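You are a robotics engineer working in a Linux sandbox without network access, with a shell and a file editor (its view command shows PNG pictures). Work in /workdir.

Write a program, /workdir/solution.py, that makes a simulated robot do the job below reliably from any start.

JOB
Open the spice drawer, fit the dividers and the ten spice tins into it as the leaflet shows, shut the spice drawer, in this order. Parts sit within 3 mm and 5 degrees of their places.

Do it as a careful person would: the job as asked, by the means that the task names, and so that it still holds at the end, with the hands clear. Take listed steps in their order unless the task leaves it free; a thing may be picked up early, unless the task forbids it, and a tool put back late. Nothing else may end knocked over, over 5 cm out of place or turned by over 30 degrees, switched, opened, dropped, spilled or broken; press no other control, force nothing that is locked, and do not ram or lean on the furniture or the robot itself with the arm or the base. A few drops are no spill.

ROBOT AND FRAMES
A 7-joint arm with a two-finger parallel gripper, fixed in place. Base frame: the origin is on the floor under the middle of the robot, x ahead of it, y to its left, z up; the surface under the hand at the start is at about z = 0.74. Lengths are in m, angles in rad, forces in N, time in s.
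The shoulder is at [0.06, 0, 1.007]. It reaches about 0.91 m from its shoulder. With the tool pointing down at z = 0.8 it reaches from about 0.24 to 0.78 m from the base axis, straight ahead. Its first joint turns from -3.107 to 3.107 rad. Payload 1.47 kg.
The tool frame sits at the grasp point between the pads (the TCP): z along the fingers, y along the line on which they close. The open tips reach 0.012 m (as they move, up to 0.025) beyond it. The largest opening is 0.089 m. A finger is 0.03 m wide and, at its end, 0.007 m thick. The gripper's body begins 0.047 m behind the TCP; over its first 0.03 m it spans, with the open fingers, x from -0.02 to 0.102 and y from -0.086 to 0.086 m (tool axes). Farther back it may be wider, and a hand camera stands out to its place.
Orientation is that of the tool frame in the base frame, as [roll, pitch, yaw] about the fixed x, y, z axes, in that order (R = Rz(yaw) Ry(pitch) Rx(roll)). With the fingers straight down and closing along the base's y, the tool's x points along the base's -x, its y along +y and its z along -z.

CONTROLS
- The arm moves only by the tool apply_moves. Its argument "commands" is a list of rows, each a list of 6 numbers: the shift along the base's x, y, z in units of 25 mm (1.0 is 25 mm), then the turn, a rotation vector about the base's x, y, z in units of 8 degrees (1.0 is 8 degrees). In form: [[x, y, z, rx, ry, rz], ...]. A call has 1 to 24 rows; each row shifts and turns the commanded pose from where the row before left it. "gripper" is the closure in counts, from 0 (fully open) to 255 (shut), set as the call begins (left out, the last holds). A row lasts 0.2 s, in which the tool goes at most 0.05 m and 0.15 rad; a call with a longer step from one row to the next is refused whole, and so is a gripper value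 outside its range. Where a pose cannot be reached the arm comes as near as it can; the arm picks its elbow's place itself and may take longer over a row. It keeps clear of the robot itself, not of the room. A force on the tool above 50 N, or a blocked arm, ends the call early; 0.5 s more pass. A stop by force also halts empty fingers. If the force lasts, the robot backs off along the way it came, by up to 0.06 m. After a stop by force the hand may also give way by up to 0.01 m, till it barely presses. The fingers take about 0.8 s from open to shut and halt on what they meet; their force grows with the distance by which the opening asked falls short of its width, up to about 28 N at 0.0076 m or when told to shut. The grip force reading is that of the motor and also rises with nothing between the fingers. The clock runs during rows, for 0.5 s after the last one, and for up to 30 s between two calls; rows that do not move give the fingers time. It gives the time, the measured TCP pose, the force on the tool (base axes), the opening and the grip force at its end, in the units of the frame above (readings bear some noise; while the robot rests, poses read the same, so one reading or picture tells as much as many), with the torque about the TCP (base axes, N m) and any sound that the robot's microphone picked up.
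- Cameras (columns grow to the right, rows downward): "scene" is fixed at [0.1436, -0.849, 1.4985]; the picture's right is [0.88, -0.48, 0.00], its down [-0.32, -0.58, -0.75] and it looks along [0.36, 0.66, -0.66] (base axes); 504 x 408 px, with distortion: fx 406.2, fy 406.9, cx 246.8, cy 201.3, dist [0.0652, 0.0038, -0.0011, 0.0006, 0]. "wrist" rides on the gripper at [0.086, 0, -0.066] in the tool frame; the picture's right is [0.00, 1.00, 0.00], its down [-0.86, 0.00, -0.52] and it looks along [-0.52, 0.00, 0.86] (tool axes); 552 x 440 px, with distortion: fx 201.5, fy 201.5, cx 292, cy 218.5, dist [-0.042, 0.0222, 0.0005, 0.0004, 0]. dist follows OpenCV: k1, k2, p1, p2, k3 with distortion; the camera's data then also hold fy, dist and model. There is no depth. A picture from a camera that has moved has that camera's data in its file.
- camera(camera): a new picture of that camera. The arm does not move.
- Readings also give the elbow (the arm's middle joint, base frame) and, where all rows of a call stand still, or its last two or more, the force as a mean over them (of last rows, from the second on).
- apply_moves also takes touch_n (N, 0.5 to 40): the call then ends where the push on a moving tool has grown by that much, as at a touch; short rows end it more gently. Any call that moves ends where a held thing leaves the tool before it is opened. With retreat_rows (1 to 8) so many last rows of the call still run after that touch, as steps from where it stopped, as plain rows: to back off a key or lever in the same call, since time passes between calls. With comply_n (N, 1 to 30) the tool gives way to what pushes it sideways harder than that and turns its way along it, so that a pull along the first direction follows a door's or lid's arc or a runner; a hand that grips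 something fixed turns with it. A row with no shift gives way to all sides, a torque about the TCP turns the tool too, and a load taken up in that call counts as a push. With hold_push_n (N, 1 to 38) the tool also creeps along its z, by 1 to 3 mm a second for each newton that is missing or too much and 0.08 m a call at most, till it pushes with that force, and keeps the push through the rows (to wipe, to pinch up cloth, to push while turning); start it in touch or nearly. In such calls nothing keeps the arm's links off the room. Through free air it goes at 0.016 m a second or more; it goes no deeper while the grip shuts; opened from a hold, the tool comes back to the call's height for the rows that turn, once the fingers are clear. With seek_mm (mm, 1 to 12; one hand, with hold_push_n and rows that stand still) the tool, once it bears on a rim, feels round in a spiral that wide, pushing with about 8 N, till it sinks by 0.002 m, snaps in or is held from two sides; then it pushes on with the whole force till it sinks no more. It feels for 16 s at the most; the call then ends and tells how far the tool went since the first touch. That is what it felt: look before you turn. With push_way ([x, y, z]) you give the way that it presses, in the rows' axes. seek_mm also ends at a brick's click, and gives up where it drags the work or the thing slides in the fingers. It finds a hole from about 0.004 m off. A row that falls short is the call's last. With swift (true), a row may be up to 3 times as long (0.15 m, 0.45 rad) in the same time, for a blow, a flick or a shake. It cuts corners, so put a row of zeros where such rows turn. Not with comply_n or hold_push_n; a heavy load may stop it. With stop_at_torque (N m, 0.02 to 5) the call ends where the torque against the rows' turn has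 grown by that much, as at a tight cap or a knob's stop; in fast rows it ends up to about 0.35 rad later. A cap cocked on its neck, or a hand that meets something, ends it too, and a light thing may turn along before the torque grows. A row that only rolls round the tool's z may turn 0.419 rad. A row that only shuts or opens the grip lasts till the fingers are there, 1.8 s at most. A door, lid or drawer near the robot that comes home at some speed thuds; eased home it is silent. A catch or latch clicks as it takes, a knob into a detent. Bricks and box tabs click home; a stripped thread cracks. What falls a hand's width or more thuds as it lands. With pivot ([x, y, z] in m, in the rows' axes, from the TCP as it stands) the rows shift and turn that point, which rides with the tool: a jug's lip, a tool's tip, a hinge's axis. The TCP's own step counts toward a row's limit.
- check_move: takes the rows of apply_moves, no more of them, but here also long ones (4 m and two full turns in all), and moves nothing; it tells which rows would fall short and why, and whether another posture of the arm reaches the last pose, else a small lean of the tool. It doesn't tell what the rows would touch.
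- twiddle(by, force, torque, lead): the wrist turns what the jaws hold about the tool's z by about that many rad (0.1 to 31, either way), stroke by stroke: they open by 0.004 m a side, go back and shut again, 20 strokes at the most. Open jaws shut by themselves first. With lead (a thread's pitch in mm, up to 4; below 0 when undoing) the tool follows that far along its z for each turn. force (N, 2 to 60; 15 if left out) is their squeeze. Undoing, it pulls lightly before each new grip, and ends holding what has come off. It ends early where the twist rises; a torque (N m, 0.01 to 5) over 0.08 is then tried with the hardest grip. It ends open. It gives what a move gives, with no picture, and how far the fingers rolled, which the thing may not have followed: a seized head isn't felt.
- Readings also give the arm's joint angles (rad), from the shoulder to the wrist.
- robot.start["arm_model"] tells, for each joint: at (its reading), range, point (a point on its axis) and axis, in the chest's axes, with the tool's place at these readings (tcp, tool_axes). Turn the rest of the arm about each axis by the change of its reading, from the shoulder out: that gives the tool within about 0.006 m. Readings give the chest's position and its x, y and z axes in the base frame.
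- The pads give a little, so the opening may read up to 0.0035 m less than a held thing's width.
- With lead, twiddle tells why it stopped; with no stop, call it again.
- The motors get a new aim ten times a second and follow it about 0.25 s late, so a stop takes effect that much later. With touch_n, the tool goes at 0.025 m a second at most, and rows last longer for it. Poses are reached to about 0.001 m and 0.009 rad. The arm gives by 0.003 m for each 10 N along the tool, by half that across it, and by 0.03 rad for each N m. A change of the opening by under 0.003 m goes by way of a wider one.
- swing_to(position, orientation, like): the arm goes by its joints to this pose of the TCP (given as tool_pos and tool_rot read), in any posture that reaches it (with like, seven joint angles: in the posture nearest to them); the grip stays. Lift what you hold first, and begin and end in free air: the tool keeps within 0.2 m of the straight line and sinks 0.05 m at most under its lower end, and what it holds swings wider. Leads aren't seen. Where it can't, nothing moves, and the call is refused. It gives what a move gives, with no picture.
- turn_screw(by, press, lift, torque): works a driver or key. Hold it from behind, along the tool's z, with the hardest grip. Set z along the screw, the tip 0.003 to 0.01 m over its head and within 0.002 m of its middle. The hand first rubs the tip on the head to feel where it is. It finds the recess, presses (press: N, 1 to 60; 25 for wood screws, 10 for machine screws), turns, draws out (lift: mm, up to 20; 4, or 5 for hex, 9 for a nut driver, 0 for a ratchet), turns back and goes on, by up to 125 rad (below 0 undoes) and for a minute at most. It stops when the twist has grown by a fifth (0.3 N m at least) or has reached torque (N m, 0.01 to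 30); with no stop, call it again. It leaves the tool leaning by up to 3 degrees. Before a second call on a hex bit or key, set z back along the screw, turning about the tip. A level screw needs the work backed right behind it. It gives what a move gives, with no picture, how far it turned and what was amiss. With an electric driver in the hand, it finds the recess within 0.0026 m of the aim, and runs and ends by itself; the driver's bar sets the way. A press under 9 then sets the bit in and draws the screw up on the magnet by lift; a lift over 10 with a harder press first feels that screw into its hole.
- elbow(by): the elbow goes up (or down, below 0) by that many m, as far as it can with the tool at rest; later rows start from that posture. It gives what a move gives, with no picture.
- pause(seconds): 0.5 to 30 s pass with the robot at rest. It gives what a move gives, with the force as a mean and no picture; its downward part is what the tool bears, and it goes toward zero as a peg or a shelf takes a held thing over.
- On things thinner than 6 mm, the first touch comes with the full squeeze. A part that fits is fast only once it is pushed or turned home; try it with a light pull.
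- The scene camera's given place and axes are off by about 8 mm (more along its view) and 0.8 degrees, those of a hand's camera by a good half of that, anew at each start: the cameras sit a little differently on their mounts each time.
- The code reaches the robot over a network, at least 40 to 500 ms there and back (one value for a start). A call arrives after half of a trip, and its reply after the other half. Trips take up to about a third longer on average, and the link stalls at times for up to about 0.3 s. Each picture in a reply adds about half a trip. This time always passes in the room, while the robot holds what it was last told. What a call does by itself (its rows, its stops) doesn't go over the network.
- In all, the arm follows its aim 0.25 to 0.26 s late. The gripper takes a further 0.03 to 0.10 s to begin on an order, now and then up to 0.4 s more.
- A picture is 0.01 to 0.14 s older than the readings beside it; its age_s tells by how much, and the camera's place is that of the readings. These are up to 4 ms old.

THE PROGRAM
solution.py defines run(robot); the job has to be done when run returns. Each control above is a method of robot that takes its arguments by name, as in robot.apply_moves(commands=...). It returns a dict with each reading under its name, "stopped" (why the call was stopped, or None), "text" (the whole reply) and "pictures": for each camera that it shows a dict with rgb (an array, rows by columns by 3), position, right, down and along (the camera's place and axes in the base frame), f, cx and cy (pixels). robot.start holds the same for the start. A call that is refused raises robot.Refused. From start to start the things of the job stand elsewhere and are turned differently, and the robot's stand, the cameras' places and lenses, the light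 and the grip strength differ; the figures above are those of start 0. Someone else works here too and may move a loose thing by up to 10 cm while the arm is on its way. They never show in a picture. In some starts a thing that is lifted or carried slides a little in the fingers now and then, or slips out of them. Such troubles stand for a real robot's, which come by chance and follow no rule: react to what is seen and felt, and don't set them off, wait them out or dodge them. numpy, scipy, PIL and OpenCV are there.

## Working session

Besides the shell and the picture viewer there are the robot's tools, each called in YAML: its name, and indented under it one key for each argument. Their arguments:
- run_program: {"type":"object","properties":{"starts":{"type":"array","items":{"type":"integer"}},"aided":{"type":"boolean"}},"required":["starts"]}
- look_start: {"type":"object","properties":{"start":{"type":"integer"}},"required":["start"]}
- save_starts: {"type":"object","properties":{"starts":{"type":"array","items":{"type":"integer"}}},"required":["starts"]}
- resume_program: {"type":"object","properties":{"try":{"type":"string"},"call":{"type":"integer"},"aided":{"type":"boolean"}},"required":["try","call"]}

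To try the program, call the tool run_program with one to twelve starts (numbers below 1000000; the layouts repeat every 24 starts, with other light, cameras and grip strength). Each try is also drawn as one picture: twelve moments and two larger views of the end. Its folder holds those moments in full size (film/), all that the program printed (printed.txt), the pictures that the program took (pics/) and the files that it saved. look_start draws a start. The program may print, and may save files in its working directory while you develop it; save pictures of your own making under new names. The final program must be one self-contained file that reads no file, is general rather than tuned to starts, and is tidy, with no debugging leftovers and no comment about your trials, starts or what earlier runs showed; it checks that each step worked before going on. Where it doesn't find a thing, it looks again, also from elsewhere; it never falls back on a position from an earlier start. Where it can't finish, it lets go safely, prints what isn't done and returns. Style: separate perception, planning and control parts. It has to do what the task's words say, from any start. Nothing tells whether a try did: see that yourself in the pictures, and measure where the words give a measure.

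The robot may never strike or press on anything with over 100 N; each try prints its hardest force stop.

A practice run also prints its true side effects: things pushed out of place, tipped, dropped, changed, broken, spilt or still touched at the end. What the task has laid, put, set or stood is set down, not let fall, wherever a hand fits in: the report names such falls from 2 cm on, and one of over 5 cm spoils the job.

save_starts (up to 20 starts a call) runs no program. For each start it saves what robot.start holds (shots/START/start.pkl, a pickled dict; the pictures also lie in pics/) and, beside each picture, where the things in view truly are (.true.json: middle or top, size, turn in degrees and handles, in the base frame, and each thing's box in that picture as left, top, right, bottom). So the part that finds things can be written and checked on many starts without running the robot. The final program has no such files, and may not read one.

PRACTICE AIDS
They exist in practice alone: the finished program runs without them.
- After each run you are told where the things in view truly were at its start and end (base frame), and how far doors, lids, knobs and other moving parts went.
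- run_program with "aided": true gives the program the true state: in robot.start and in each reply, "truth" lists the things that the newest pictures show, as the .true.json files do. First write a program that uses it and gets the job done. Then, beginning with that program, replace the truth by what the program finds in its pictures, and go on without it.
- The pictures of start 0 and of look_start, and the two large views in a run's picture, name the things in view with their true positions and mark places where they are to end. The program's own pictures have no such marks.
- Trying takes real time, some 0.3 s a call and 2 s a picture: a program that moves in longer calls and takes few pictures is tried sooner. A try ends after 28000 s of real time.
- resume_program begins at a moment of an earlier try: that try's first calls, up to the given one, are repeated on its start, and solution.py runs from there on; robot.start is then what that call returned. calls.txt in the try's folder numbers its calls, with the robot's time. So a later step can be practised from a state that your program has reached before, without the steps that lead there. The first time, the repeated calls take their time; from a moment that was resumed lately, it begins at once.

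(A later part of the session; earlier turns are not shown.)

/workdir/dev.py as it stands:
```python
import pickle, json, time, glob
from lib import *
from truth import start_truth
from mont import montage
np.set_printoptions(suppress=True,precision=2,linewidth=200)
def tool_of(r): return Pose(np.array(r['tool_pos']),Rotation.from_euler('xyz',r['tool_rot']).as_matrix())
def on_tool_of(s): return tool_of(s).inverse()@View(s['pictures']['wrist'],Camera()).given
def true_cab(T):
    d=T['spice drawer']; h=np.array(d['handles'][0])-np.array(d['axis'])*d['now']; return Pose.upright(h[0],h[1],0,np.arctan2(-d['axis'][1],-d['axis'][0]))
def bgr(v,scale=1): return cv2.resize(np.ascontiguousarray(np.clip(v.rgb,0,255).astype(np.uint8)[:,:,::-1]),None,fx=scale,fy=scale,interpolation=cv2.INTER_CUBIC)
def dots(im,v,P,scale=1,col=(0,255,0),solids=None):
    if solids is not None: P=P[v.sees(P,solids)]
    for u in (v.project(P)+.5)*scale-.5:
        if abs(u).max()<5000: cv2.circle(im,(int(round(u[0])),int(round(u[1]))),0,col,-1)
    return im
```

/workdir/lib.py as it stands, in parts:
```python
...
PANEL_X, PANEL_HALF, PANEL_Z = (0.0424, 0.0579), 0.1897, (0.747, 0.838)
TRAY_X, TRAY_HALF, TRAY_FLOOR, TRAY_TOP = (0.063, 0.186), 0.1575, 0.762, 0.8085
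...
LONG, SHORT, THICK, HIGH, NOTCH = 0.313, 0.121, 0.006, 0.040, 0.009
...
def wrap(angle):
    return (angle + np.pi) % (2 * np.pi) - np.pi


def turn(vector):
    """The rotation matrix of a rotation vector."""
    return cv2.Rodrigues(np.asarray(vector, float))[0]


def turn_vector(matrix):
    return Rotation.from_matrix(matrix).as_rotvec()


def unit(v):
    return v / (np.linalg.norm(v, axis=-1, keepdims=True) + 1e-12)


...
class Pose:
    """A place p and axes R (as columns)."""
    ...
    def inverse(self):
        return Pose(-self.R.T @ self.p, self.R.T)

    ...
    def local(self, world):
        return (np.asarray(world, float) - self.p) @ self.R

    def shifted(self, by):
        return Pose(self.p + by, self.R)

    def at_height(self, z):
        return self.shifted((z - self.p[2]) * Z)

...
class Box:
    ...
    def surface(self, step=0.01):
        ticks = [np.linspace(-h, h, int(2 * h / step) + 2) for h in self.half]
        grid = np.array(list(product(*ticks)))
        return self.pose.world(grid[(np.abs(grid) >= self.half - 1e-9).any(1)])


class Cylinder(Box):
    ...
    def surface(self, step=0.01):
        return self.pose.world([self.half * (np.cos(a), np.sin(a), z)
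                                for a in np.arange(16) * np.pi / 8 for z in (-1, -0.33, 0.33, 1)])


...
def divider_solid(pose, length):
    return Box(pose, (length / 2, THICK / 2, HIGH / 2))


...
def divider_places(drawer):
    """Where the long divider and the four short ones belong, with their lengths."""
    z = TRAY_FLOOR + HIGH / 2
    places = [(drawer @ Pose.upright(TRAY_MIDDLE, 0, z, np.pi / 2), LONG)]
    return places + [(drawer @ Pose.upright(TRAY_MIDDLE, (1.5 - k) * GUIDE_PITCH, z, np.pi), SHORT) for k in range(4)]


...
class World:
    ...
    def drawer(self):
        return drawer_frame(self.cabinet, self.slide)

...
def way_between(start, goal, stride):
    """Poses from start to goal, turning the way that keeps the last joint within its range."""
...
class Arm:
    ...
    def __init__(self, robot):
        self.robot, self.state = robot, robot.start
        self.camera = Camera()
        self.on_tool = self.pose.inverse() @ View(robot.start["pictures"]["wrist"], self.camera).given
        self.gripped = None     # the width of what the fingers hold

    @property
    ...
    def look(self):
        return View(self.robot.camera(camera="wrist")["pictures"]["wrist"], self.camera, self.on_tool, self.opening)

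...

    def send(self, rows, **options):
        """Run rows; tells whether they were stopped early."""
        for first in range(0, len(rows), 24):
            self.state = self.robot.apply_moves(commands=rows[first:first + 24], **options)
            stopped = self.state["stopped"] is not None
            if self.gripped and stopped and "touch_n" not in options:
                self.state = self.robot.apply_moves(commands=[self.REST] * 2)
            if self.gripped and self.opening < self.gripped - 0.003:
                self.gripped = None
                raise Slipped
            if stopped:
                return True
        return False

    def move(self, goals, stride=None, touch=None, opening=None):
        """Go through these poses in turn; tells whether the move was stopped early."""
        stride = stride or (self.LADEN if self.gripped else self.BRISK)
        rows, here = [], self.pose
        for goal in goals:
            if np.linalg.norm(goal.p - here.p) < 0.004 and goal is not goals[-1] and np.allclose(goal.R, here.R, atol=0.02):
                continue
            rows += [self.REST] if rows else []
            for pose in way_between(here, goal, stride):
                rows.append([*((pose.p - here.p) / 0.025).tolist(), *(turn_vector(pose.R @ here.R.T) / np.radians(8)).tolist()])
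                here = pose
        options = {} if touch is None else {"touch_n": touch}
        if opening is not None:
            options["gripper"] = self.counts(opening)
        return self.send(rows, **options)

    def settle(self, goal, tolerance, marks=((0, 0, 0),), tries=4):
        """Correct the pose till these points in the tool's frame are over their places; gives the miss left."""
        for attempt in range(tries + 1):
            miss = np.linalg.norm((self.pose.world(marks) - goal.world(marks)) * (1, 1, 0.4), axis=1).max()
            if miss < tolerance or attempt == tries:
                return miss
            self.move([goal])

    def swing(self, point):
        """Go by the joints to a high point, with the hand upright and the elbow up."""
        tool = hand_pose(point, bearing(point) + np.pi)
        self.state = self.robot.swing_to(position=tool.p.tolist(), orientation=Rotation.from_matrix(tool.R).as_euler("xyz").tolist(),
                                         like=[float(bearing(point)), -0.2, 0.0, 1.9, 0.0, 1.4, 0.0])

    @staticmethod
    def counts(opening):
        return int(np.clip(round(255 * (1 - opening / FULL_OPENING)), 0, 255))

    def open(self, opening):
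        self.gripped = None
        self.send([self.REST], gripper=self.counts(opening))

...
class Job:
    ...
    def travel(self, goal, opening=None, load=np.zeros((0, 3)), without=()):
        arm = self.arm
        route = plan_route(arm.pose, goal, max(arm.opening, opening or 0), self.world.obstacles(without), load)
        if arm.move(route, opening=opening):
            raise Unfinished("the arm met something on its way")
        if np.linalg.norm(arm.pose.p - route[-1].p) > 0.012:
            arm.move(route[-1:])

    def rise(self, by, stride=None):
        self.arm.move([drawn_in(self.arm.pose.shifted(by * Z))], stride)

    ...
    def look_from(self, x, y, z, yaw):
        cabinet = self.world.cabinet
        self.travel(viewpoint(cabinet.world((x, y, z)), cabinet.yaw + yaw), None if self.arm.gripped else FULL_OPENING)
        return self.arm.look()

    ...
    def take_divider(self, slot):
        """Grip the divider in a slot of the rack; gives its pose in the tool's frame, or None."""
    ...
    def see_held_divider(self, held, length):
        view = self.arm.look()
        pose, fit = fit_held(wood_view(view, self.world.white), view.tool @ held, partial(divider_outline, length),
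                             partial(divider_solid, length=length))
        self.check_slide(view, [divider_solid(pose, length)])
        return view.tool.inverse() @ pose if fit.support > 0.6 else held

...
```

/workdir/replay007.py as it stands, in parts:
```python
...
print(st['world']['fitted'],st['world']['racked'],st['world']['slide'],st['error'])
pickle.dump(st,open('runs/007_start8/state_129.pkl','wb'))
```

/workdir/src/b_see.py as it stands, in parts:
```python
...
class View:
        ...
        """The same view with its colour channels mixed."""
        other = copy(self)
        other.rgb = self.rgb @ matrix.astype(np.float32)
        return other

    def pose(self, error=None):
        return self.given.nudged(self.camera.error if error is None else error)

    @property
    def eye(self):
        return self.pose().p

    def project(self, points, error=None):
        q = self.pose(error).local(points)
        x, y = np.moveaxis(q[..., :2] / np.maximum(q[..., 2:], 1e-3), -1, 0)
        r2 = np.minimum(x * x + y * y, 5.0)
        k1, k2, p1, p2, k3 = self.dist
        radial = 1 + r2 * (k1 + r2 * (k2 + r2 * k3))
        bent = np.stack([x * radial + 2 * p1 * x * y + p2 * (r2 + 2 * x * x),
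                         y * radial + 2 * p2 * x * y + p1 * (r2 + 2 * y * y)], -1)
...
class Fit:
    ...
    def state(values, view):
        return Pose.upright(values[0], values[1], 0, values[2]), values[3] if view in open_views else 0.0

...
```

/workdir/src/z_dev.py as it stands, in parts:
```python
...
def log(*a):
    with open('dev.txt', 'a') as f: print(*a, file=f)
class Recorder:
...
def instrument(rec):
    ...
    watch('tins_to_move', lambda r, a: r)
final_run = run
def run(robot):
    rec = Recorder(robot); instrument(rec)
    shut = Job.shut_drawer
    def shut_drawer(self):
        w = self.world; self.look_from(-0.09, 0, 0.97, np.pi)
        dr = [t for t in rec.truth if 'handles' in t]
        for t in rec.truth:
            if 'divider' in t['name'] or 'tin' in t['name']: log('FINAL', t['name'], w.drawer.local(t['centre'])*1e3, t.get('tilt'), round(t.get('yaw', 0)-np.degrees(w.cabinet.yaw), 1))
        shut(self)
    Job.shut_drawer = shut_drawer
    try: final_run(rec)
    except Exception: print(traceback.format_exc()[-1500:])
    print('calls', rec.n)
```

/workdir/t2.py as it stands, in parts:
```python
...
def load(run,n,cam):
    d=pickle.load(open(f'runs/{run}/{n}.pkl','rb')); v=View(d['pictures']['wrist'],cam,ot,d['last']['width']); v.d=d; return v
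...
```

```bash
cd /workdir && python - <<'EOF'
import re
s=open('src/d_control.py').read()
old=s[s.index("    def send(self"):s.index("    def settle(")]
new='''    def send(self, rows, **options):
        """Run rows; tells whether they were stopped early."""
        for first in range(0, len(rows), 24):
            self.state = self.robot.apply_moves(commands=rows[first:first + 24], **options)
            if self.state["stopped"] is not None:
                return True
        return False

    def track_aim(self, aim):
        """The tool wavers round its commanded pose; the larger a miss, the more it counts as a change of that pose."""
        shift, tilt = self.pose.p - aim.p, turn_vector(self.pose.R @ aim.R.T)
        if np.linalg.norm(self.force) > 2.5 and np.linalg.norm(shift) < 0.005:
            self.aim = aim
        else:
            self.aim = Pose(aim.p + shift * min(1, np.linalg.norm(shift) / 0.005),
                            turn(tilt * min(1, np.linalg.norm(tilt) / 0.035)) @ aim.R)

    def move(self, goals, stride=None, touch=None, opening=None):
        """Go through these poses in turn; tells whether the move was stopped early."""
        stride = stride or (self.LADEN if self.gripped else self.BRISK)
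        rows, here, way = [], self.aim, unit(goals[-1].p - self.aim.p)
        for goal in goals:
            if np.linalg.norm(goal.p - here.p) < 0.004 and goal is not goals[-1] and np.allclose(goal.R, here.R, atol=0.02):
                continue
            rows += [self.REST] if rows else []
            for pose in way_between(here, goal, stride):
                rows.append([*((pose.p - here.p) / 0.025).tolist(), *(turn_vector(pose.R @ here.R.T) / np.radians(8)).tolist()])
                here = pose
        options = {} if touch is None else {"touch_n": touch}
        if opening is not None:
            options["gripper"] = self.counts(opening)
        stopped = self.send(rows, **options)
        if self.gripped and stopped and touch is None:
            self.send([self.REST] * 2)
        self.track_aim(here.shifted(way * (way @ (self.pose.p - here.p))) if stopped else here)
        if self.gripped and self.opening < self.gripped - 0.003:
            self.gripped = None
            raise Slipped
        return stopped

'''
s=s.replace(old,new)
s=s.replace('''        self.gripped = None     # the width of what the fingers hold
''','''        self.aim = self.pose    # the commanded pose, from which rows are counted
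        self.gripped = None     # the width of what the fingers hold
''')
s=s.replace('''    @property
    def elbow_astray(self):
        return abs(wrap(self.state["joint angles"][2])) > 0.6
''','''    @property
    def force(self):
        return np.array(self.state["wrist_force"], float)
''')
s=s.replace('''1.9, 0.0, 1.4, 0.0])
''','''1.9, 0.0, 1.4, 0.0])
        self.track_aim(tool)
''')
open('src/d_control.py','w').write(s)

z=open('src/z_dev.py').read()
z=z[:z.index("final_run = run")]+'''final_run = run
def plain(x):
    if isinstance(x, Pose): return ('Pose', x.p.tolist(), x.R.tolist())
    if isinstance(x, np.ndarray): return ('array', x.tolist())
    if isinstance(x, dict): return {k: plain(v) for k, v in x.items()}
    if isinstance(x, np.floating): return float(x)
    return x
def unplain(x):
    if isinstance(x, tuple) and x and x[0] == 'Pose': return Pose(np.array(x[1]), np.array(x[2]))
    if isinstance(x, tuple) and x and x[0] == 'array': return np.array(x[1])
    if isinstance(x, dict): return {k: unplain(v) for k, v in x.items()}
    return x
def dump_state(job, n):
    st = dict(world=plain(vars(job.world)), plan=job.plan, rack_home=plain(job.rack_home), error=plain(job.arm.camera.error), on_tool=plain(job.arm.on_tool), aim=plain(job.arm.aim), n=n)
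    with open(f'state_{n}.txt', 'w') as f: f.write(repr(st))
def log_parts(job, rec, tag):
    w = job.world
    for t in rec.truth:
        if 'divider' in t['name'] or 'tin' in t['name']: log(tag, t['name'], w.drawer.local(t['centre'])*1e3, t.get('tilt'), round(t.get('yaw', 0)-np.degrees(w.cabinet.yaw), 1))
def run(robot):
    rec = Recorder(robot); instrument(rec)
    shut = Job.shut_drawer
    def shut_drawer(self):
        if rec.truth: self.look_from(-0.09, 0, 0.97, np.pi); log_parts(self, rec, 'FINAL')
        shut(self)
    Job.shut_drawer = shut_drawer
    for name in ('open_drawer', 'fit_divider', 'fit_tin', 'shut_drawer', 'return_rack'):
        def saving(self, *a, f=getattr(Job, name)): dump_state(self, rec.n); return f(self, *a)
        setattr(Job, name, saving)
    try:
        if STATE is None: final_run(rec)
        else:
            st = unplain(STATE); rec.n = st['n']
            rec.start = {**rec.start, **robot.apply_moves(commands=[[0.0] * 6])}
            rec.start['pictures'] = {c: robot.camera(camera=c)['pictures'][c] for c in ('wrist', 'scene')}; rec.n += 3
            job = Job(rec); job.world = World(**st['world']); job.plan, job.rack_home = st['plan'], st['rack_home']
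            job.arm.camera.error, job.arm.on_tool = st['error'], st['on_tool']
            if 'aim' in st: job.arm.aim = st['aim']
            experiment(job, rec)
    except Exception: print(traceback.format_exc()[-1500:])
    print('calls', rec.n)
'''
open('src/z_dev.py','w').write(z)
import pickle, numpy as np
st=pickle.load(open('runs/007_start8/state_129.pkl','rb'))
def plain(x):
    if isinstance(x,tuple) and x[0]=='Pose': return ('Pose',x[1].tolist(),x[2].tolist())
    if isinstance(x,np.ndarray): return ('array',x.tolist())
    if isinstance(x,dict): return {k:plain(v) for k,v in x.items()}
    if isinstance(x,np.floating): return float(x)
    return x
st=plain(st); st['n']=129
open('runs/007_start8/state_129.txt','w').write(repr(st))
EOF
cat > build.sh <<'EOF'
#!/bin/bash
# ./build.sh            dev build;  ./build.sh final   clean build;  ./build.sh STATEFILE EXPFILE   resume build
cd /workdir
cat src/a_base.py src/b_see.py src/c_plan.py src/d_control.py src/e_job.py > lib.py
if [ "$1" = final ]; then cp lib.py solution.py
elif [ -n "$1" ]; then (cat lib.py src/z_dev.py $2; echo -n "STATE = "; cat $1; echo) > solution.py
else (cat lib.py src/z_dev.py; echo "STATE = None") > solution.py; fi
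python -c "import lib, solution" && (python -m pyflakes lib.py 2>/dev/null; true)
EOF
mkdir -p exp && cat > exp/e1.py <<'EOF'
def experiment(job, rec):
    arm, world = job.arm, job.world
    held = job.take_divider(3); del world.racked[3]
    job.rise(0.025, arm.SLOW)
    place, length = divider_places(world.drawer)[1]
    job.travel(place.at_height(PANEL_Z[1] + HIGH / 2 + 0.008) @ held.inverse(), load=divider_solid(held, length).surface())
    job.see_held_divider(held, length)
    place, length = divider_places(world.drawer)[1]
    log('place', place.p*1e3)
    for dx in (1.5, 2.0, 1.0, 0.5, 0, -0.5, -1, -2, 2.5, 3, 3.5, 4.5):
        at = place.shifted(dx / 1000 * world.cabinet.R[:, 0])
        arm.move([at.at_height(TRAY_TOP + HIGH / 2 + 0.002) @ held.inverse()], arm.SLOW)
        stopped = arm.move([at.at_height(TRAY_TOP + HIGH / 2 - 0.011) @ held.inverse()], 0.0007, touch=1.8)
        arm.send([arm.REST] * 3)
        p = arm.pose @ held
        t = min([t for t in rec.truth if 'short' in t['name']], key=lambda t: np.linalg.norm(p.p - t['centre']))
        log('RESULT', dx, stopped, 'ends', [world.drawer.local(p.world((s * length / 2, 0, -HIGH / 2))) * 1e3 for s in (1, -1)], arm.state['wrist_force'], arm.state['wrist_torque'], t['centre'], t['foot_top_z'], t['tilt'], [t['now'] for t in rec.truth if 'now' in t])
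        arm.look()
        arm.move([arm.aim.at_height((at.at_height(TRAY_TOP + HIGH / 2 + 0.002) @ held.inverse()).p[2])], arm.SLOW)
EOF
./build.sh runs/007_start8/state_129.txt exp/e1.py
```

```text
(no output)
```

resume_program:
  try: "007_start8"
  call: 129
  aided: true

```text
start 8: the program ran to its end; ended at 383 s after 71 calls; force stops 1, the hardest at 50 N; side effects: spice cross0 is still touched; picture: runs/008_start8/film.png
truly, at the start (base frame, m): spice drawer middle [0.698, -0.02, 0.781], slid to 0.0 (shut 0.0, open 0.175); long divider middle [0.526, 0.296, 0.768], turned -1.0 degrees; short divider middle [0.526, 0.254, 0.768], turned -1.0 degrees; short divider middle [0.526, 0.212, 0.768], turned -1.0 degrees; short divider middle [0.525, 0.17, 0.768], turned -1.0 degrees; short divider middle [0.525, 0.128, 0.768], turned -1.0 degrees; paprika tin middle [0.692, -0.465, 0.77], turned 115.0 degrees; basil tin middle [0.411, -0.476, 0.77], turned 26.0 degrees; salt tin middle [0.573, -0.526, 0.77], turned -103.0 degrees; sumac tin middle [0.628, -0.295, 0.77], turned 72.0 degrees; curry tin middle [0.558, -0.038, 0.77], turned -56.0 degrees; poppy seed tin middle [0.585, -0.414, 0.77], turned 102.0 degrees; turmeric tin middle [0.541, -0.209, 0.77], turned -34.0 degrees; pepper tin middle [0.428, -0.161, 0.77], turned 107.0 degrees; mint tin middle [0.543, -0.295, 0.77], turned -71.0 degrees; cinnamon tin middle [0.452, -0.243, 0.77], turned -88.0 degrees
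truly, at the end (base frame, m): spice drawer middle [0.698, -0.02, 0.781], slid to 0.0 (shut 0.0, open 0.175); long divider middle [0.546, 0.377, 0.768], turned -1.0 degrees; short divider middle [0.56, 0.077, 0.831], turned 0.0 degrees; short divider middle [0.545, 0.293, 0.768], turned -1.0 degrees; short divider middle [0.545, 0.251, 0.768], turned -1.0 degrees; short divider middle [0.545, 0.209, 0.768], turned -1.0 degrees; paprika tin middle [0.528, -0.369, 0.77], turned 83.0 degrees; basil tin middle [0.411, -0.476, 0.77], turned 26.0 degrees; salt tin middle [0.527, -0.481, 0.77], turned -103.0 degrees; sumac tin middle [0.628, -0.295, 0.77], turned 72.0 degrees; curry tin middle [0.548, 0.058, 0.77], turned -56.0 degrees; poppy seed tin middle [0.585, -0.414, 0.77], turned 102.0 degrees; turmeric tin middle [0.469, -0.32, 0.77], turned -34.0 degrees; pepper tin middle [0.388, -0.191, 0.77], turned 101.0 degrees; mint tin middle [0.543, -0.295, 0.77], turned -71.0 degrees; cinnamon tin middle [0.454, -0.241, 0.77], turned -88.0 degrees
truly, parts that move: spice drawer slides from 0 (shut) to 175 (open) mm: 0 at the start, 0 to 0 on the way, 0 at the end
calls 200
```

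```bash
cd /workdir; cat runs/008_start8/dev.txt | cut -c1-220 | head -40; sed -n '1,135p' runs/008_start8/calls.txt | awk '{printf "%s:%s ", $1,$2}'; echo;  sed -n '1,135p' runs/007_start8/calls.txt | awk '{printf "%s:%s ", $1,$2}'; ls runs/008_start8
```

```text
> take_divider 3 #132
  #133 t282 to [514.8 334.2 856.7] err [-0.7  0.5 -1.3] [-0.3  0.2 -0.1] F[0.0, -0.5, 0.4] T[-0.02, 0.0, -0.03] w28.0 q3 -0.20 q7 0.57 
  > spot_rack . P[545.5 292.1   0. ]y-0.3 #134
    = locate_rack P[545.1 292.7   0. ]y-0.6 0.60 (0.9s)
  < spot_rack True
  = fit_standing_divider moved [-0.2  0.8  0. ] 0.5 sup 0.82 err[-0.6  0.5  0. ] (0.1s)
  > take P[514.4 335.6 796.7]y-0.2 0.0060 0.0280 #134
    #135 t284 to [514.4 335.6 826.7] err [-0.3  0.9  1.7] [ 0.  -0.1  0.3] F[-0.5, -0.4, 0.5] T[-0.02, -0.02, 0.01] w28.0 q3 -0.19 q7 0.56 
    #136 t286 to [514.4 335.6 796.7] err [-0.2  0.3 -1.8] [-0.1  0.   0.3] F[-0.1, -0.1, 0.5] T[0.01, -0.02, 0.01] w28.0 q3 -0.18 q7 0.55 
  < take True
< take_divider P[31.1  0.1 27.2]y180.0
#138 t289 to [514.3 335.7 820.2] err [-0.3 -0.5 -0.6] [0.1 0.  0.1] F[0.0, 0.2, -1.1] T[0.01, 0.02, 0.0] w5.9 q3 -0.18 q7 0.56 short divider in tool [32.   0.2 26.6] tilt 0 
#139 t293 to [523.3  76.9 893.2] err [ 0.4 -0.3  0.2] [ 0.1  0.  -0.1] F[0.4, 0.4, -0.3] T[-0.02, 0.0, 0.02] w5.9 q3 -0.35 q7 0.13 short divider in tool [31.3 -0.4 26.4] tilt 0 
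> see_held_divider P[31.1  0.1 27.2]y180.0 0.1210 #139
  = fit_held moved [-1.1  0.1  1.6] [-0.   1.3  0. ] sup 1.00 err[-0.8 -0.4  1.4] (0.1s)
  > check_slide . [<<run_path>.Box object at 0x7f466836bfb0>] #140
    = measure_slide 178.93 sup 0.35 n 224 true [-0.0] (0.1s)
    = measure_slide 169.20 sup 0.22 n 224 true [-0.0] (0.1s)
    = measure_slide 163.75 sup 0.24 n 222 true [-0.0] (0.1s)
< see_held_divider P[32.2  0.3 25.6]y180.0
place [554.5  76.8 782. ]
#141 t296 to [524.8  76.9 857.7] err [ 0.5 -0.9  0.2] [ 0.1  0.  -0.1] F[0.0, -0.5, 0.2] T[-0.02, 0.01, -0.04] w5.9 q3 -0.35 q7 0.11 short divider in tool [31.7  0.  26.9] tilt 0 
#142 t299 to [524.8  76.9 844.7] err [ 0.3 -0.3  6.8] [ 0.1 -0.1 -0.1] F[-1.5, -0.3, 0.3] T[0.0, -0.03, -0.01] w5.9 q3 -0.34 q7 0.10 short divider in tool [31.8 -0.4 26.6] tilt 0 STOP stopped in row 12: the force on the 
RESULT 1.5 True ends [array([ 65.9,  96.2, 804.2]), array([186.9,  96. , 804.5])] [0.0, 0.4, 0.1] [0.02, -0.07, -0.01] [0.557, 0.077, 0.825] [0.805, 0.846] 0 [-0.0]
#145 t302 to [524.9  76.8 857.7] err [0.1 0.1 0.1] [ 0.1  0.  -0.1] F[0.3, -0.2, 0.6] T[0.03, 0.01, 0.06] w5.9 q3 -0.34 q7 0.11 short divider in tool [32.  -0.1 26.8] tilt 0 
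#146 t303 to [525.3  76.9 857.7] err [0.6 0.3 0.1] [ 0.1  0.  -0.1] F[-0.2, -0.5, 0.7] T[0.01, 0.03, 0.03] w5.9 q3 -0.34 q7 0.11 short divider in tool [32.1  0.2 26.8] tilt 0 
#147 t306 to [525.3  76.9 844.7] err [ 0.5 -0.4  6.9] [ 0.1 -0.1 -0.1] F[0.2, 0.3, 0.5] T[0.01, 0.0, -0.01] w5.9 q3 -0.34 q7 0.10 short divider in tool [32.1 -0.5 26.7] tilt 1 STOP stopped in row 12: the force on the too
RESULT 2.0 True ends [array([ 66.7,  96. , 804.3]), array([187.7,  95.8, 804.6])] [0.8, 0.6, -0.2] [0.0, 0.01, 0.0] [0.558, 0.077, 0.825] [0.805, 0.846] 1 [-0.0]
#150 t310 to [525.4  76.9 857.7] err [-0.3 -0.5 -0.1] [ 0.1  0.  -0.1] F[-0.4, -0.4, 0.0] T[0.0, 0.01, -0.05] w5.9 q3 -0.34 q7 0.11 short divider in tool [31.9 -0.6 26.6] tilt 0 
#151 t311 to [524.3  76.9 857.7] err [ 0.9 -0.5 -0.1] [ 0.1  0.  -0.1] F[0.2, -0.1, -0.4] T[0.0, -0.02, -0.01] w5.9 q3 -0.34 q7 0.11 short divider in tool [31.8 -0.6 26.6] tilt 0 
#152 t314 to [524.3  76.9 844.7] err [0.8 0.1 6.7] [ 0.1 -0.1 -0.1] F[0.9, 0.0, 0.3] T[0.01, -0.02, -0.01] w5.9 q3 -0.34 q7 0.10 short divider in tool [31.8  0.  26.5] tilt 1 STOP stopped in row 11: the force on the tool
RESULT 1.0 True ends [array([ 66. ,  96.5, 804.1]), array([187. ,  96.3, 804.4])] [-0.2, -0.3, -0.3] [0.0, -0.02, 0.0] [0.557, 0.077, 0.825] [0.804, 0.846] 1 [-0.0]
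#155 t317 to [524.5  76.9 857.7] err [ 0.1 -0.5  0.6] [ 0.1  0.  -0.1] F[0.1, -0.3, 0.0] T[-0.01, 0.01, 0.03] w5.9 q3 -0.34 q7 0.11 short divider in tool [31.4 -0.6 26.3] tilt 1 
#156 t318 to [523.8  76.9 857.7] err [ 1.  -0.5  0.5] [ 0.1  0.  -0.1] F[-0.2, -0.9, -0.9] T[0.0, 0.0, 0.01] w5.9 q3 -0.34 q7 0.11 short divider in tool [31.2 -0.6 26.2] tilt 1 
#157 t321 to [523.8  76.9 844.7] err [ 0.5 -0.1  6.7] [ 0.1  0.  -0.1] F[0.6, -0.7, -1.1] T[0.01, 0.03, 0.01] w5.9 q3 -0.34 q7 0.11 short divider in tool [31.7 -0.2 26.4] tilt 1 STOP stopped in row 11: the force on the t
RESULT 0.5 True ends [array([ 65. ,  96.3, 804.2]), array([186. ,  96.1, 804.2])] [-0.6, -0.8, -0.1] [-0.03, -0.01, -0.03] [0.556, 0.077, 0.825] [0.804, 0.846] 1 [0.0]
#160 t324 to [524.   76.9 857.7] err [-0.1 -0.2  0.2] [ 0.1  0.  -0.1] F[0.5, -0.5, -0.6] T[-0.02, 0.0, -0.02] w5.9 q3 -0.34 q7 0.11 short divider in tool [32.1 -0.3 26.9] tilt 1 
#161 t325 to [523.3  76.9 857.7] err [-0.  -0.6  0.1] [ 0.1  0.  -0.1] F[-0.8, 0.1, -0.2] T[-0.03, 0.02, 0.02] w5.9 q3 -0.34 q7 0.11 short divider in tool [31.7  0.3 26.8] tilt 1 
#162 t328 to [523.3  76.9 844.7] err [ 0.3 -0.3  6.5] [ 0.1 -0.1 -0.1] F[-0.2, 0.1, 0.5] T[0.01, -0.02, -0.01] w5.9 q3 -0.34 q7 0.11 short divider in tool [31.3 -0.4 26.3] tilt 1 STOP stopped in row 11: the force on the 
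RESULT 0 True ends [array([ 64.4,  96.1, 803.9]), array([185.4,  95.9, 804.2])] [0.9, 0.3, 0.1] [-0.04, -0.04, -0.02] [0.555, 0.077, 0.825] [0.804, 0.846] 1 [0.0]
1:3.9 2:8.0 3:12.3 4:12.7 5:16.6 6:16.8 7:21.1 8:21.5 9:25.0 10:25.2 11:35.6 12:35.8 13:38.8 14:39.1 15:42.4 16:42.6 17:51.6 18:51.8 19:54.3 20:56.4 21:57.8 22:62.6 23:63.7 24:66.0 25:67.9 26:68.2 27:72.7 28:72.9 29:74.7 30:76.8 31:78.8 32:80.8 33:82.5 34:84.4 35:85.5 36:86.9 37:89.9 38:90.1 39:91.9 40:94.0 41:95.6 42:98.7 43:100.3 44:102.2 45:103.7 46:105.1 47:108.3 48:108.5 49:110.2 50:112.3 51:114.3 52:117.3 53:119.1 54:120.8 55:122.0 56:123.4 57:126.0 58:126.3 59:128.7 60:130.6 61:131.7 62:134.7 63:136.9 64:138.4 65:140.1 66:141.4 67:142.8 68:145.0 69:145.2 70:147.5 71:149.6 72:152.3 73:155.9 74:157.4 75:159.3 76:160.6 77:161.8 78:166.4 79:166.6 80:169.6 81:169.9 82:173.3 83:173.6 84:181.3 85:181.5 86:183.1 87:185.2 88:186.8 89:190.3 90:191.5 91:192.6 92:194.1 93:195.4 94:198.5 95:198.9 96:201.9 97:202.1 98:205.4 99:205.8 100:214.5 101:216.3 102:217.5 103:218.6 104:220.7 105:222.2 106:229.7 107:233.0 108:234.5 109:235.8 110:238.3 111:238.7 112:242.6 113:242.8 114:247.1 115:247.5 116:253.3 117:253.7 118:256.1 119:258.0 120:259.5 121:260.9 122:265.4 123:265.8 124:268.4 125:269.5 126:272.5 127:273.6 128:274.9 129:275.3 130:276.6 131:276.9 132:277.5 133:281.6 134:281.9 135:284.2 
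1:3.9 2:8.0 3:12.5 4:12.8 5:16.8 6:17.1 7:21.5 8:21.8 9:25.2 10:25.7 11:36.0 12:36.4 13:39.3 14:39.7 15:43.0 16:43.4 17:52.6 18:52.9 19:55.4 20:57.5 21:58.9 22:63.8 23:65.0 24:67.5 25:69.3 26:69.7 27:74.2 28:74.5 29:76.3 30:78.4 31:80.4 32:82.6 33:84.2 34:86.2 35:87.4 36:88.8 37:91.8 38:92.4 39:94.3 40:96.3 41:98.3 42:101.6 43:103.2 44:105.0 45:106.3 46:107.6 47:110.8 48:111.2 49:112.9 50:115.0 51:117.0 52:120.3 53:122.0 54:123.8 55:125.1 56:126.7 57:129.0 58:129.4 59:131.0 60:133.2 61:134.3 62:136.5 63:138.7 64:140.4 65:142.3 66:143.5 67:144.9 68:147.1 69:147.6 70:149.9 71:152.0 72:154.8 73:158.5 74:160.2 75:162.1 76:163.3 77:164.8 78:169.3 79:169.7 80:172.7 81:173.0 82:176.3 83:176.7 84:184.4 85:184.8 86:186.3 87:188.4 88:190.2 89:193.4 90:195.0 91:196.9 92:198.2 93:199.4 94:202.6 95:203.0 96:205.9 97:206.3 98:209.6 99:210.0 100:218.7 101:220.5 102:222.5 103:224.3 104:226.3 105:227.8 106:235.3 107:238.5 108:239.9 109:241.9 110:244.4 111:244.8 112:248.8 113:249.1 114:253.4 115:253.8 116:259.5 117:259.9 118:262.1 119:264.3 120:265.8 121:267.2 122:271.7 123:272.1 124:274.6 125:275.8 126:279.1 127:280.4 128:281.7 129:282.1 130:286.1 131:286.5 132:288.8 133:290.8 134:292.3 135:293.8 calls.txt
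dev.txt
film
film.png
pics
printed.txt
rec.pkl
solution.py
```

View /workdir/runs/008_start8/film.png

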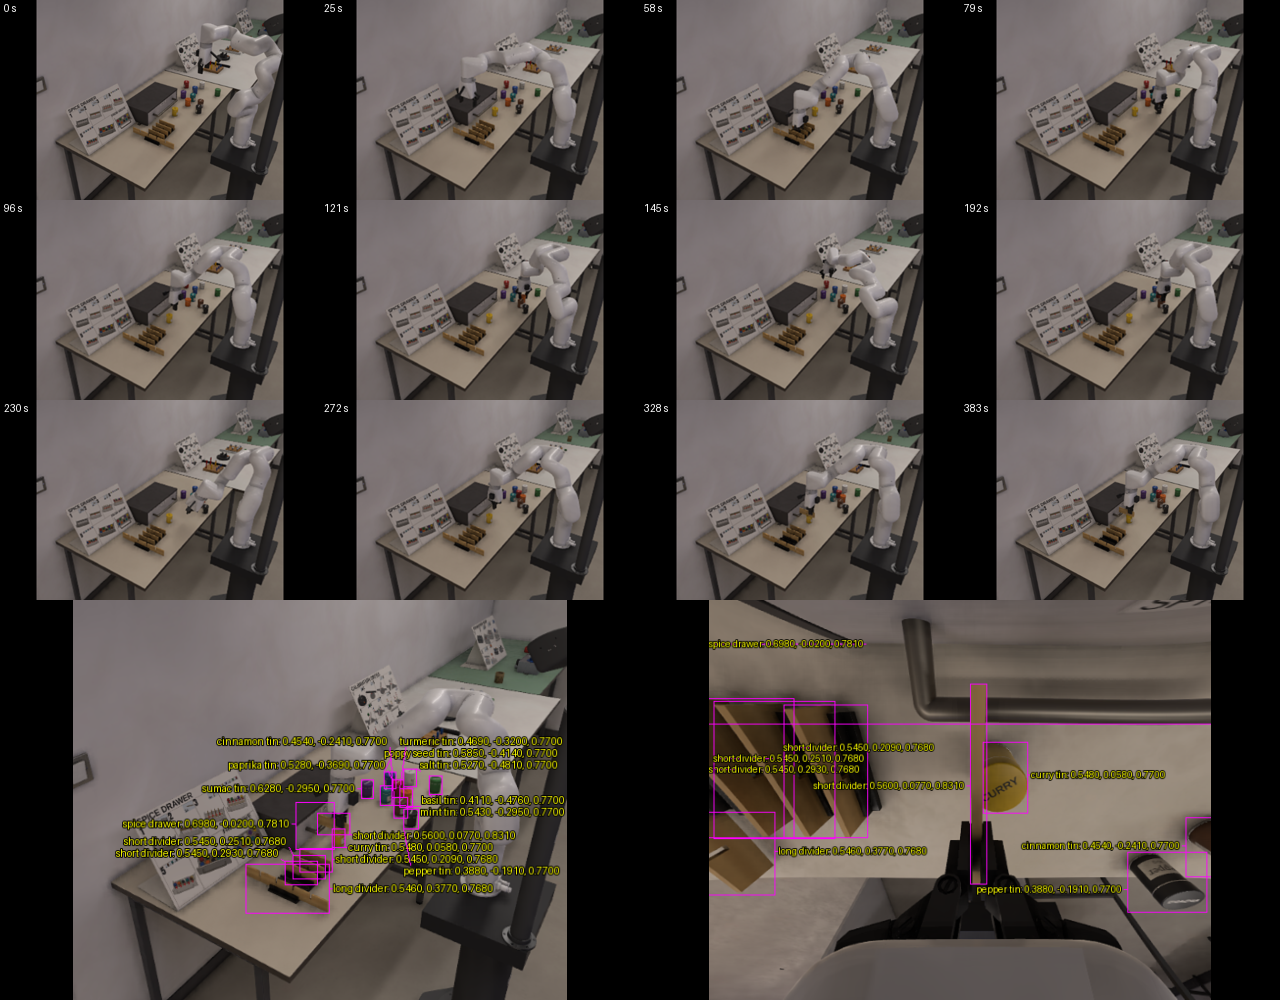

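```bash
cd /workdir && cat t10.py | head -60; timeout 550 python t10.py 2>&1 | cut -c1-200 | tail -60
```

```text
from dev import *
def true_world(k):
    T=start_truth(k); cab=true_cab(T); w=World(cab)
    w.tins={n[:-4]:Pose.upright(*t['centre']) for n,t in T.items() if n.endswith('tin')}
    L=np.array(T['long divider']['centre']); S=sorted([np.array(s['centre']) for s in T['shorts']],key=lambda c:-np.linalg.norm(c-L))
    v=L-S[0]; yaw=np.arctan2(v[1],v[0])-np.pi/2
    w.rack=Pose.upright(*(L-2*RACK_PITCH*unit(v))[:2],0,yaw); return w
if __name__=='__main__':
  for k in range(24):
    w=true_world(k); t=time.time(); out=[]
    r=plan_rack_place(w); sh=np.r_[w.rack.local(r.p)[:2]*1e3,np.degrees(r.yaw-w.rack.yaw)].round(); tr=time.time()-t; w.rack=r
    for it in range(15):
        todo=tins_to_move(w)
        if not todo: break
        for n in todo:
            g=any_tin_grasp(w,n)
            if g is not None: break
        else: out.append('NOGRASP '+str(todo)); break
        held=g.inverse()@Pose.upright(*w.tins[n].p,hand_angles(g)[0])
        p=plan_parking(w,n,held)
        if p is None: out.append('NOPARK '+n); break
        q=p@held; out.append(f"{n[:3]}:{np.degrees(np.linalg.norm(hand_angles(g)[1])):.0f}/{np.degrees(twist(g)):.0f}/r{np.degrees(g.R[2,1]):.0f}/{np.linalg.norm(q.p-w.tins[n].p)*100:.0f}cm"); w.tins[n]=Pose.upright(*q.p)
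    w.slide=TRAVEL; dv=[]
    for slot in (4,3,2,1,0):
        L=w.racked.pop(slot); ps=rack_slot(w.rack,slot); g=divider_grasp(ps,L,w.obstacles())
        dv.append('NONE' if g is None else f"{np.degrees(np.linalg.norm(hand_angles(g)[1])):.0f}/{np.degrees(twist(g)):.0f}/{g.local(ps.p)[0]*1e3:.0f}")
    print(k,len(w.tins),'shift',sh,round(tr,1),' '.join(out),'|',' '.join(dv),round(time.time()-t,1))
0 10 shift [0. 0. 0.] 0.2 pap:0/0/r0/16cm cur:0/0/r0/15cm pep:0/7/r0/3cm cin:10/8/r-0/5cm tur:30/0/r0/21cm sum:44/0/r0/39cm | 0/64/0 0/65/31 0/63/31 0/61/31 0/58/31 3.6
1 10 shift [0. 0. 0.] 0.1 cin:0/0/r0/18cm sal:0/0/r0/15cm sum:0/0/r0/4cm bas:0/0/r0/26cm tur:20/-53/r-0/13cm | 0/66/0 0/67/31 0/65/31 0/63/31 0/61/31 3.8
2 10 shift [10. 10.  0.] 0.2 sal:0/0/r0/21cm cur:0/0/r0/5cm cin:0/0/r0/20cm pap:0/-7/r0/16cm pep:0/-7/r0/8cm pop:7/67/r-7/15cm | 0/21/0 0/18/31 0/14/31 0/11/31 0/6/31 4.6
3 10 shift [-10.  20.   0.] 0.2 pep:0/0/r0/18cm sum:0/0/r0/10cm sal:0/0/r0/26cm pop:0/0/r0/3cm | 0/85/64 0/82/31 0/81/31 0/81/31 0/80/31 2.8
4 10 shift [-20.  30.   0.] 0.2 tur:0/0/r0/17cm sal:0/0/r0/13cm pap:0/0/r0/25cm | 0/62/0 0/62/31 0/60/31 0/58/31 7/56/34 2.4
5 10 shift [-0. 50.  0.] 0.2 bas:0/0/r0/4cm cin:0/0/r0/22cm sum:0/-60/r0/2cm pap:0/-30/r0/19cm sal:7/75/r-7/6cm | 0/45/0 0/44/31 0/41/31 0/37/31 0/33/24 3.7
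6 10 shift [0. 0. 0.] 0.1 sum:0/0/r0/19cm sal:0/0/r0/5cm cin:0/0/r0/18cm | 0/39/64 0/35/31 0/32/31 0/29/31 0/26/31 2.2
7 10 shift [0. 0. 0.] 0.1 pap:0/0/r0/7cm sal:0/-38/r0/20cm pep:0/105/r0/4cm pop:10/68/r0/9cm | 0/25/0 0/22/31 0/18/31 0/14/31 0/10/31 2.9
8 10 shift [10. 80.  0.] 0.9 pep:0/0/r0/5cm cur:0/0/r0/25cm tur:0/15/r0/13cm sal:10/0/r0/7cm pap:20/0/r0/19cm | 0/39/0 0/37/31 0/34/31 0/30/31 0/25/24 4.0
9 10 shift [ 0. 50. 12.] 1.0 bas:0/0/r0/6cm tur:0/0/r0/18cm cin:0/15/r0/19cm | 14/56/59 7/52/29 0/50/31 0/48/31 0/45/31 2.9
10 10 shift [-20.  40.   0.] 0.2 sal:0/0/r0/22cm pop:0/0/r0/18cm tur:0/0/r0/13cm min:10/30/r-0/11cm cur:10/0/r0/8cm | 0/59/0 0/60/31 0/57/31 0/54/31 0/50/31 3.3
11 10 shift [0. 0. 0.] 0.1 sum:0/0/r0/17cm cin:0/0/r0/3cm sal:0/-68/r0/13cm pep:10/0/r0/5cm pop:30/-23/r0/29cm | 0/51/0 0/51/31 0/48/31 0/45/31 0/42/31 3.5
12 10 shift [0. 0. 0.] 0.1 sal:0/0/r0/15cm tur:0/38/r0/7cm sum:0/0/r0/24cm cur:0/-30/r0/17cm | 0/39/0 0/37/31 0/34/31 0/31/31 0/27/31 3.1
13 10 shift [0. 0. 0.] 0.1 cin:0/-30/r0/17cm cur:0/0/r0/13cm bas:0/0/r0/5cm sum:0/7/r0/23cm | 0/55/0 0/55/31 0/53/31 0/50/31 0/47/24 3.4
14 10 shift [0. 0. 0.] 0.1 cin:0/0/r0/4cm pep:0/0/r0/19cm pap:0/0/r0/18cm sal:0/-15/r0/4cm bas:0/0/r0/15cm tur:20/0/r0/8cm | 0/54/0 0/54/31 0/51/31 0/48/31 0/45/31 5.0
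15 10 shift [0. 0. 0.] 0.2 sum:0/0/r0/20cm bas:0/52/r0/22cm sal:0/105/r0/10cm cur:10/68/r-0/6cm pep:20/0/r0/9cm | 0/55/0 0/55/31 0/52/31 0/49/31 14/46/32 3.8
16 10 shift [0. 0. 0.] 0.1 cur:0/0/r0/20cm sal:0/0/r0/13cm pap:0/0/r0/15cm sum:10/0/r-0/4cm min:44/0/r-0/21cm | 0/36/0 0/34/31 0/31/31 0/27/31 0/23/31 3.5
17 10 shift [0. 0. 0.] 0.1 bas:0/0/r0/11cm cin:0/0/r0/5cm pop:0/38/r0/22cm sum:0/0/r0/18cm cur:0/97/r0/2cm sal:51/-30/r0/21cm | 0/20/0 0/17/31 0/13/31 0/9/31 0/5/31 4.1
18 10 shift [-20.  30.   0.] 0.8 sal:0/0/r0/9cm cur:0/-37/r0/24cm bas:0/15/r0/5cm pop:10/0/r-0/6cm tur:10/0/r0/18cm | 0/51/0 0/51/31 0/48/31 0/44/31 14/41/32 3.6
19 10 shift [-30.  40.   0.] 0.2 pap:0/0/r0/10cm sal:20/0/r0/14cm | 0/70/0 0/72/31 0/70/31 0/69/31 0/67/31 1.7
20 10 shift [10. 70.  0.] 0.5 pep:0/0/r0/21cm bas:0/0/r0/14cm cin:0/-15/r0/10cm min:20/0/r0/14cm | 0/40/0 0/38/31 0/35/31 0/31/31 0/27/36 3.5
21 10 shift [-10.  10.   0.] 0.2 bas:0/-22/r0/24cm pap:0/0/r0/18cm | 0/71/0 0/72/31 0/71/31 0/69/31 0/68/31 1.6
22 10 shift [0. 0. 0.] 0.1 cur:0/0/r0/8cm | 0/55/0 0/55/31 0/52/31 0/50/31 0/47/31 1.1
23 10 shift [0. 0. 0.] 0.1 bas:0/0/r0/15cm pop:0/0/r0/11cm pap:0/-23/r0/12cm min:30/0/r-0/15cm | 0/33/0 0/30/31 0/26/31 0/21/31 0/16/31 3.0
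```

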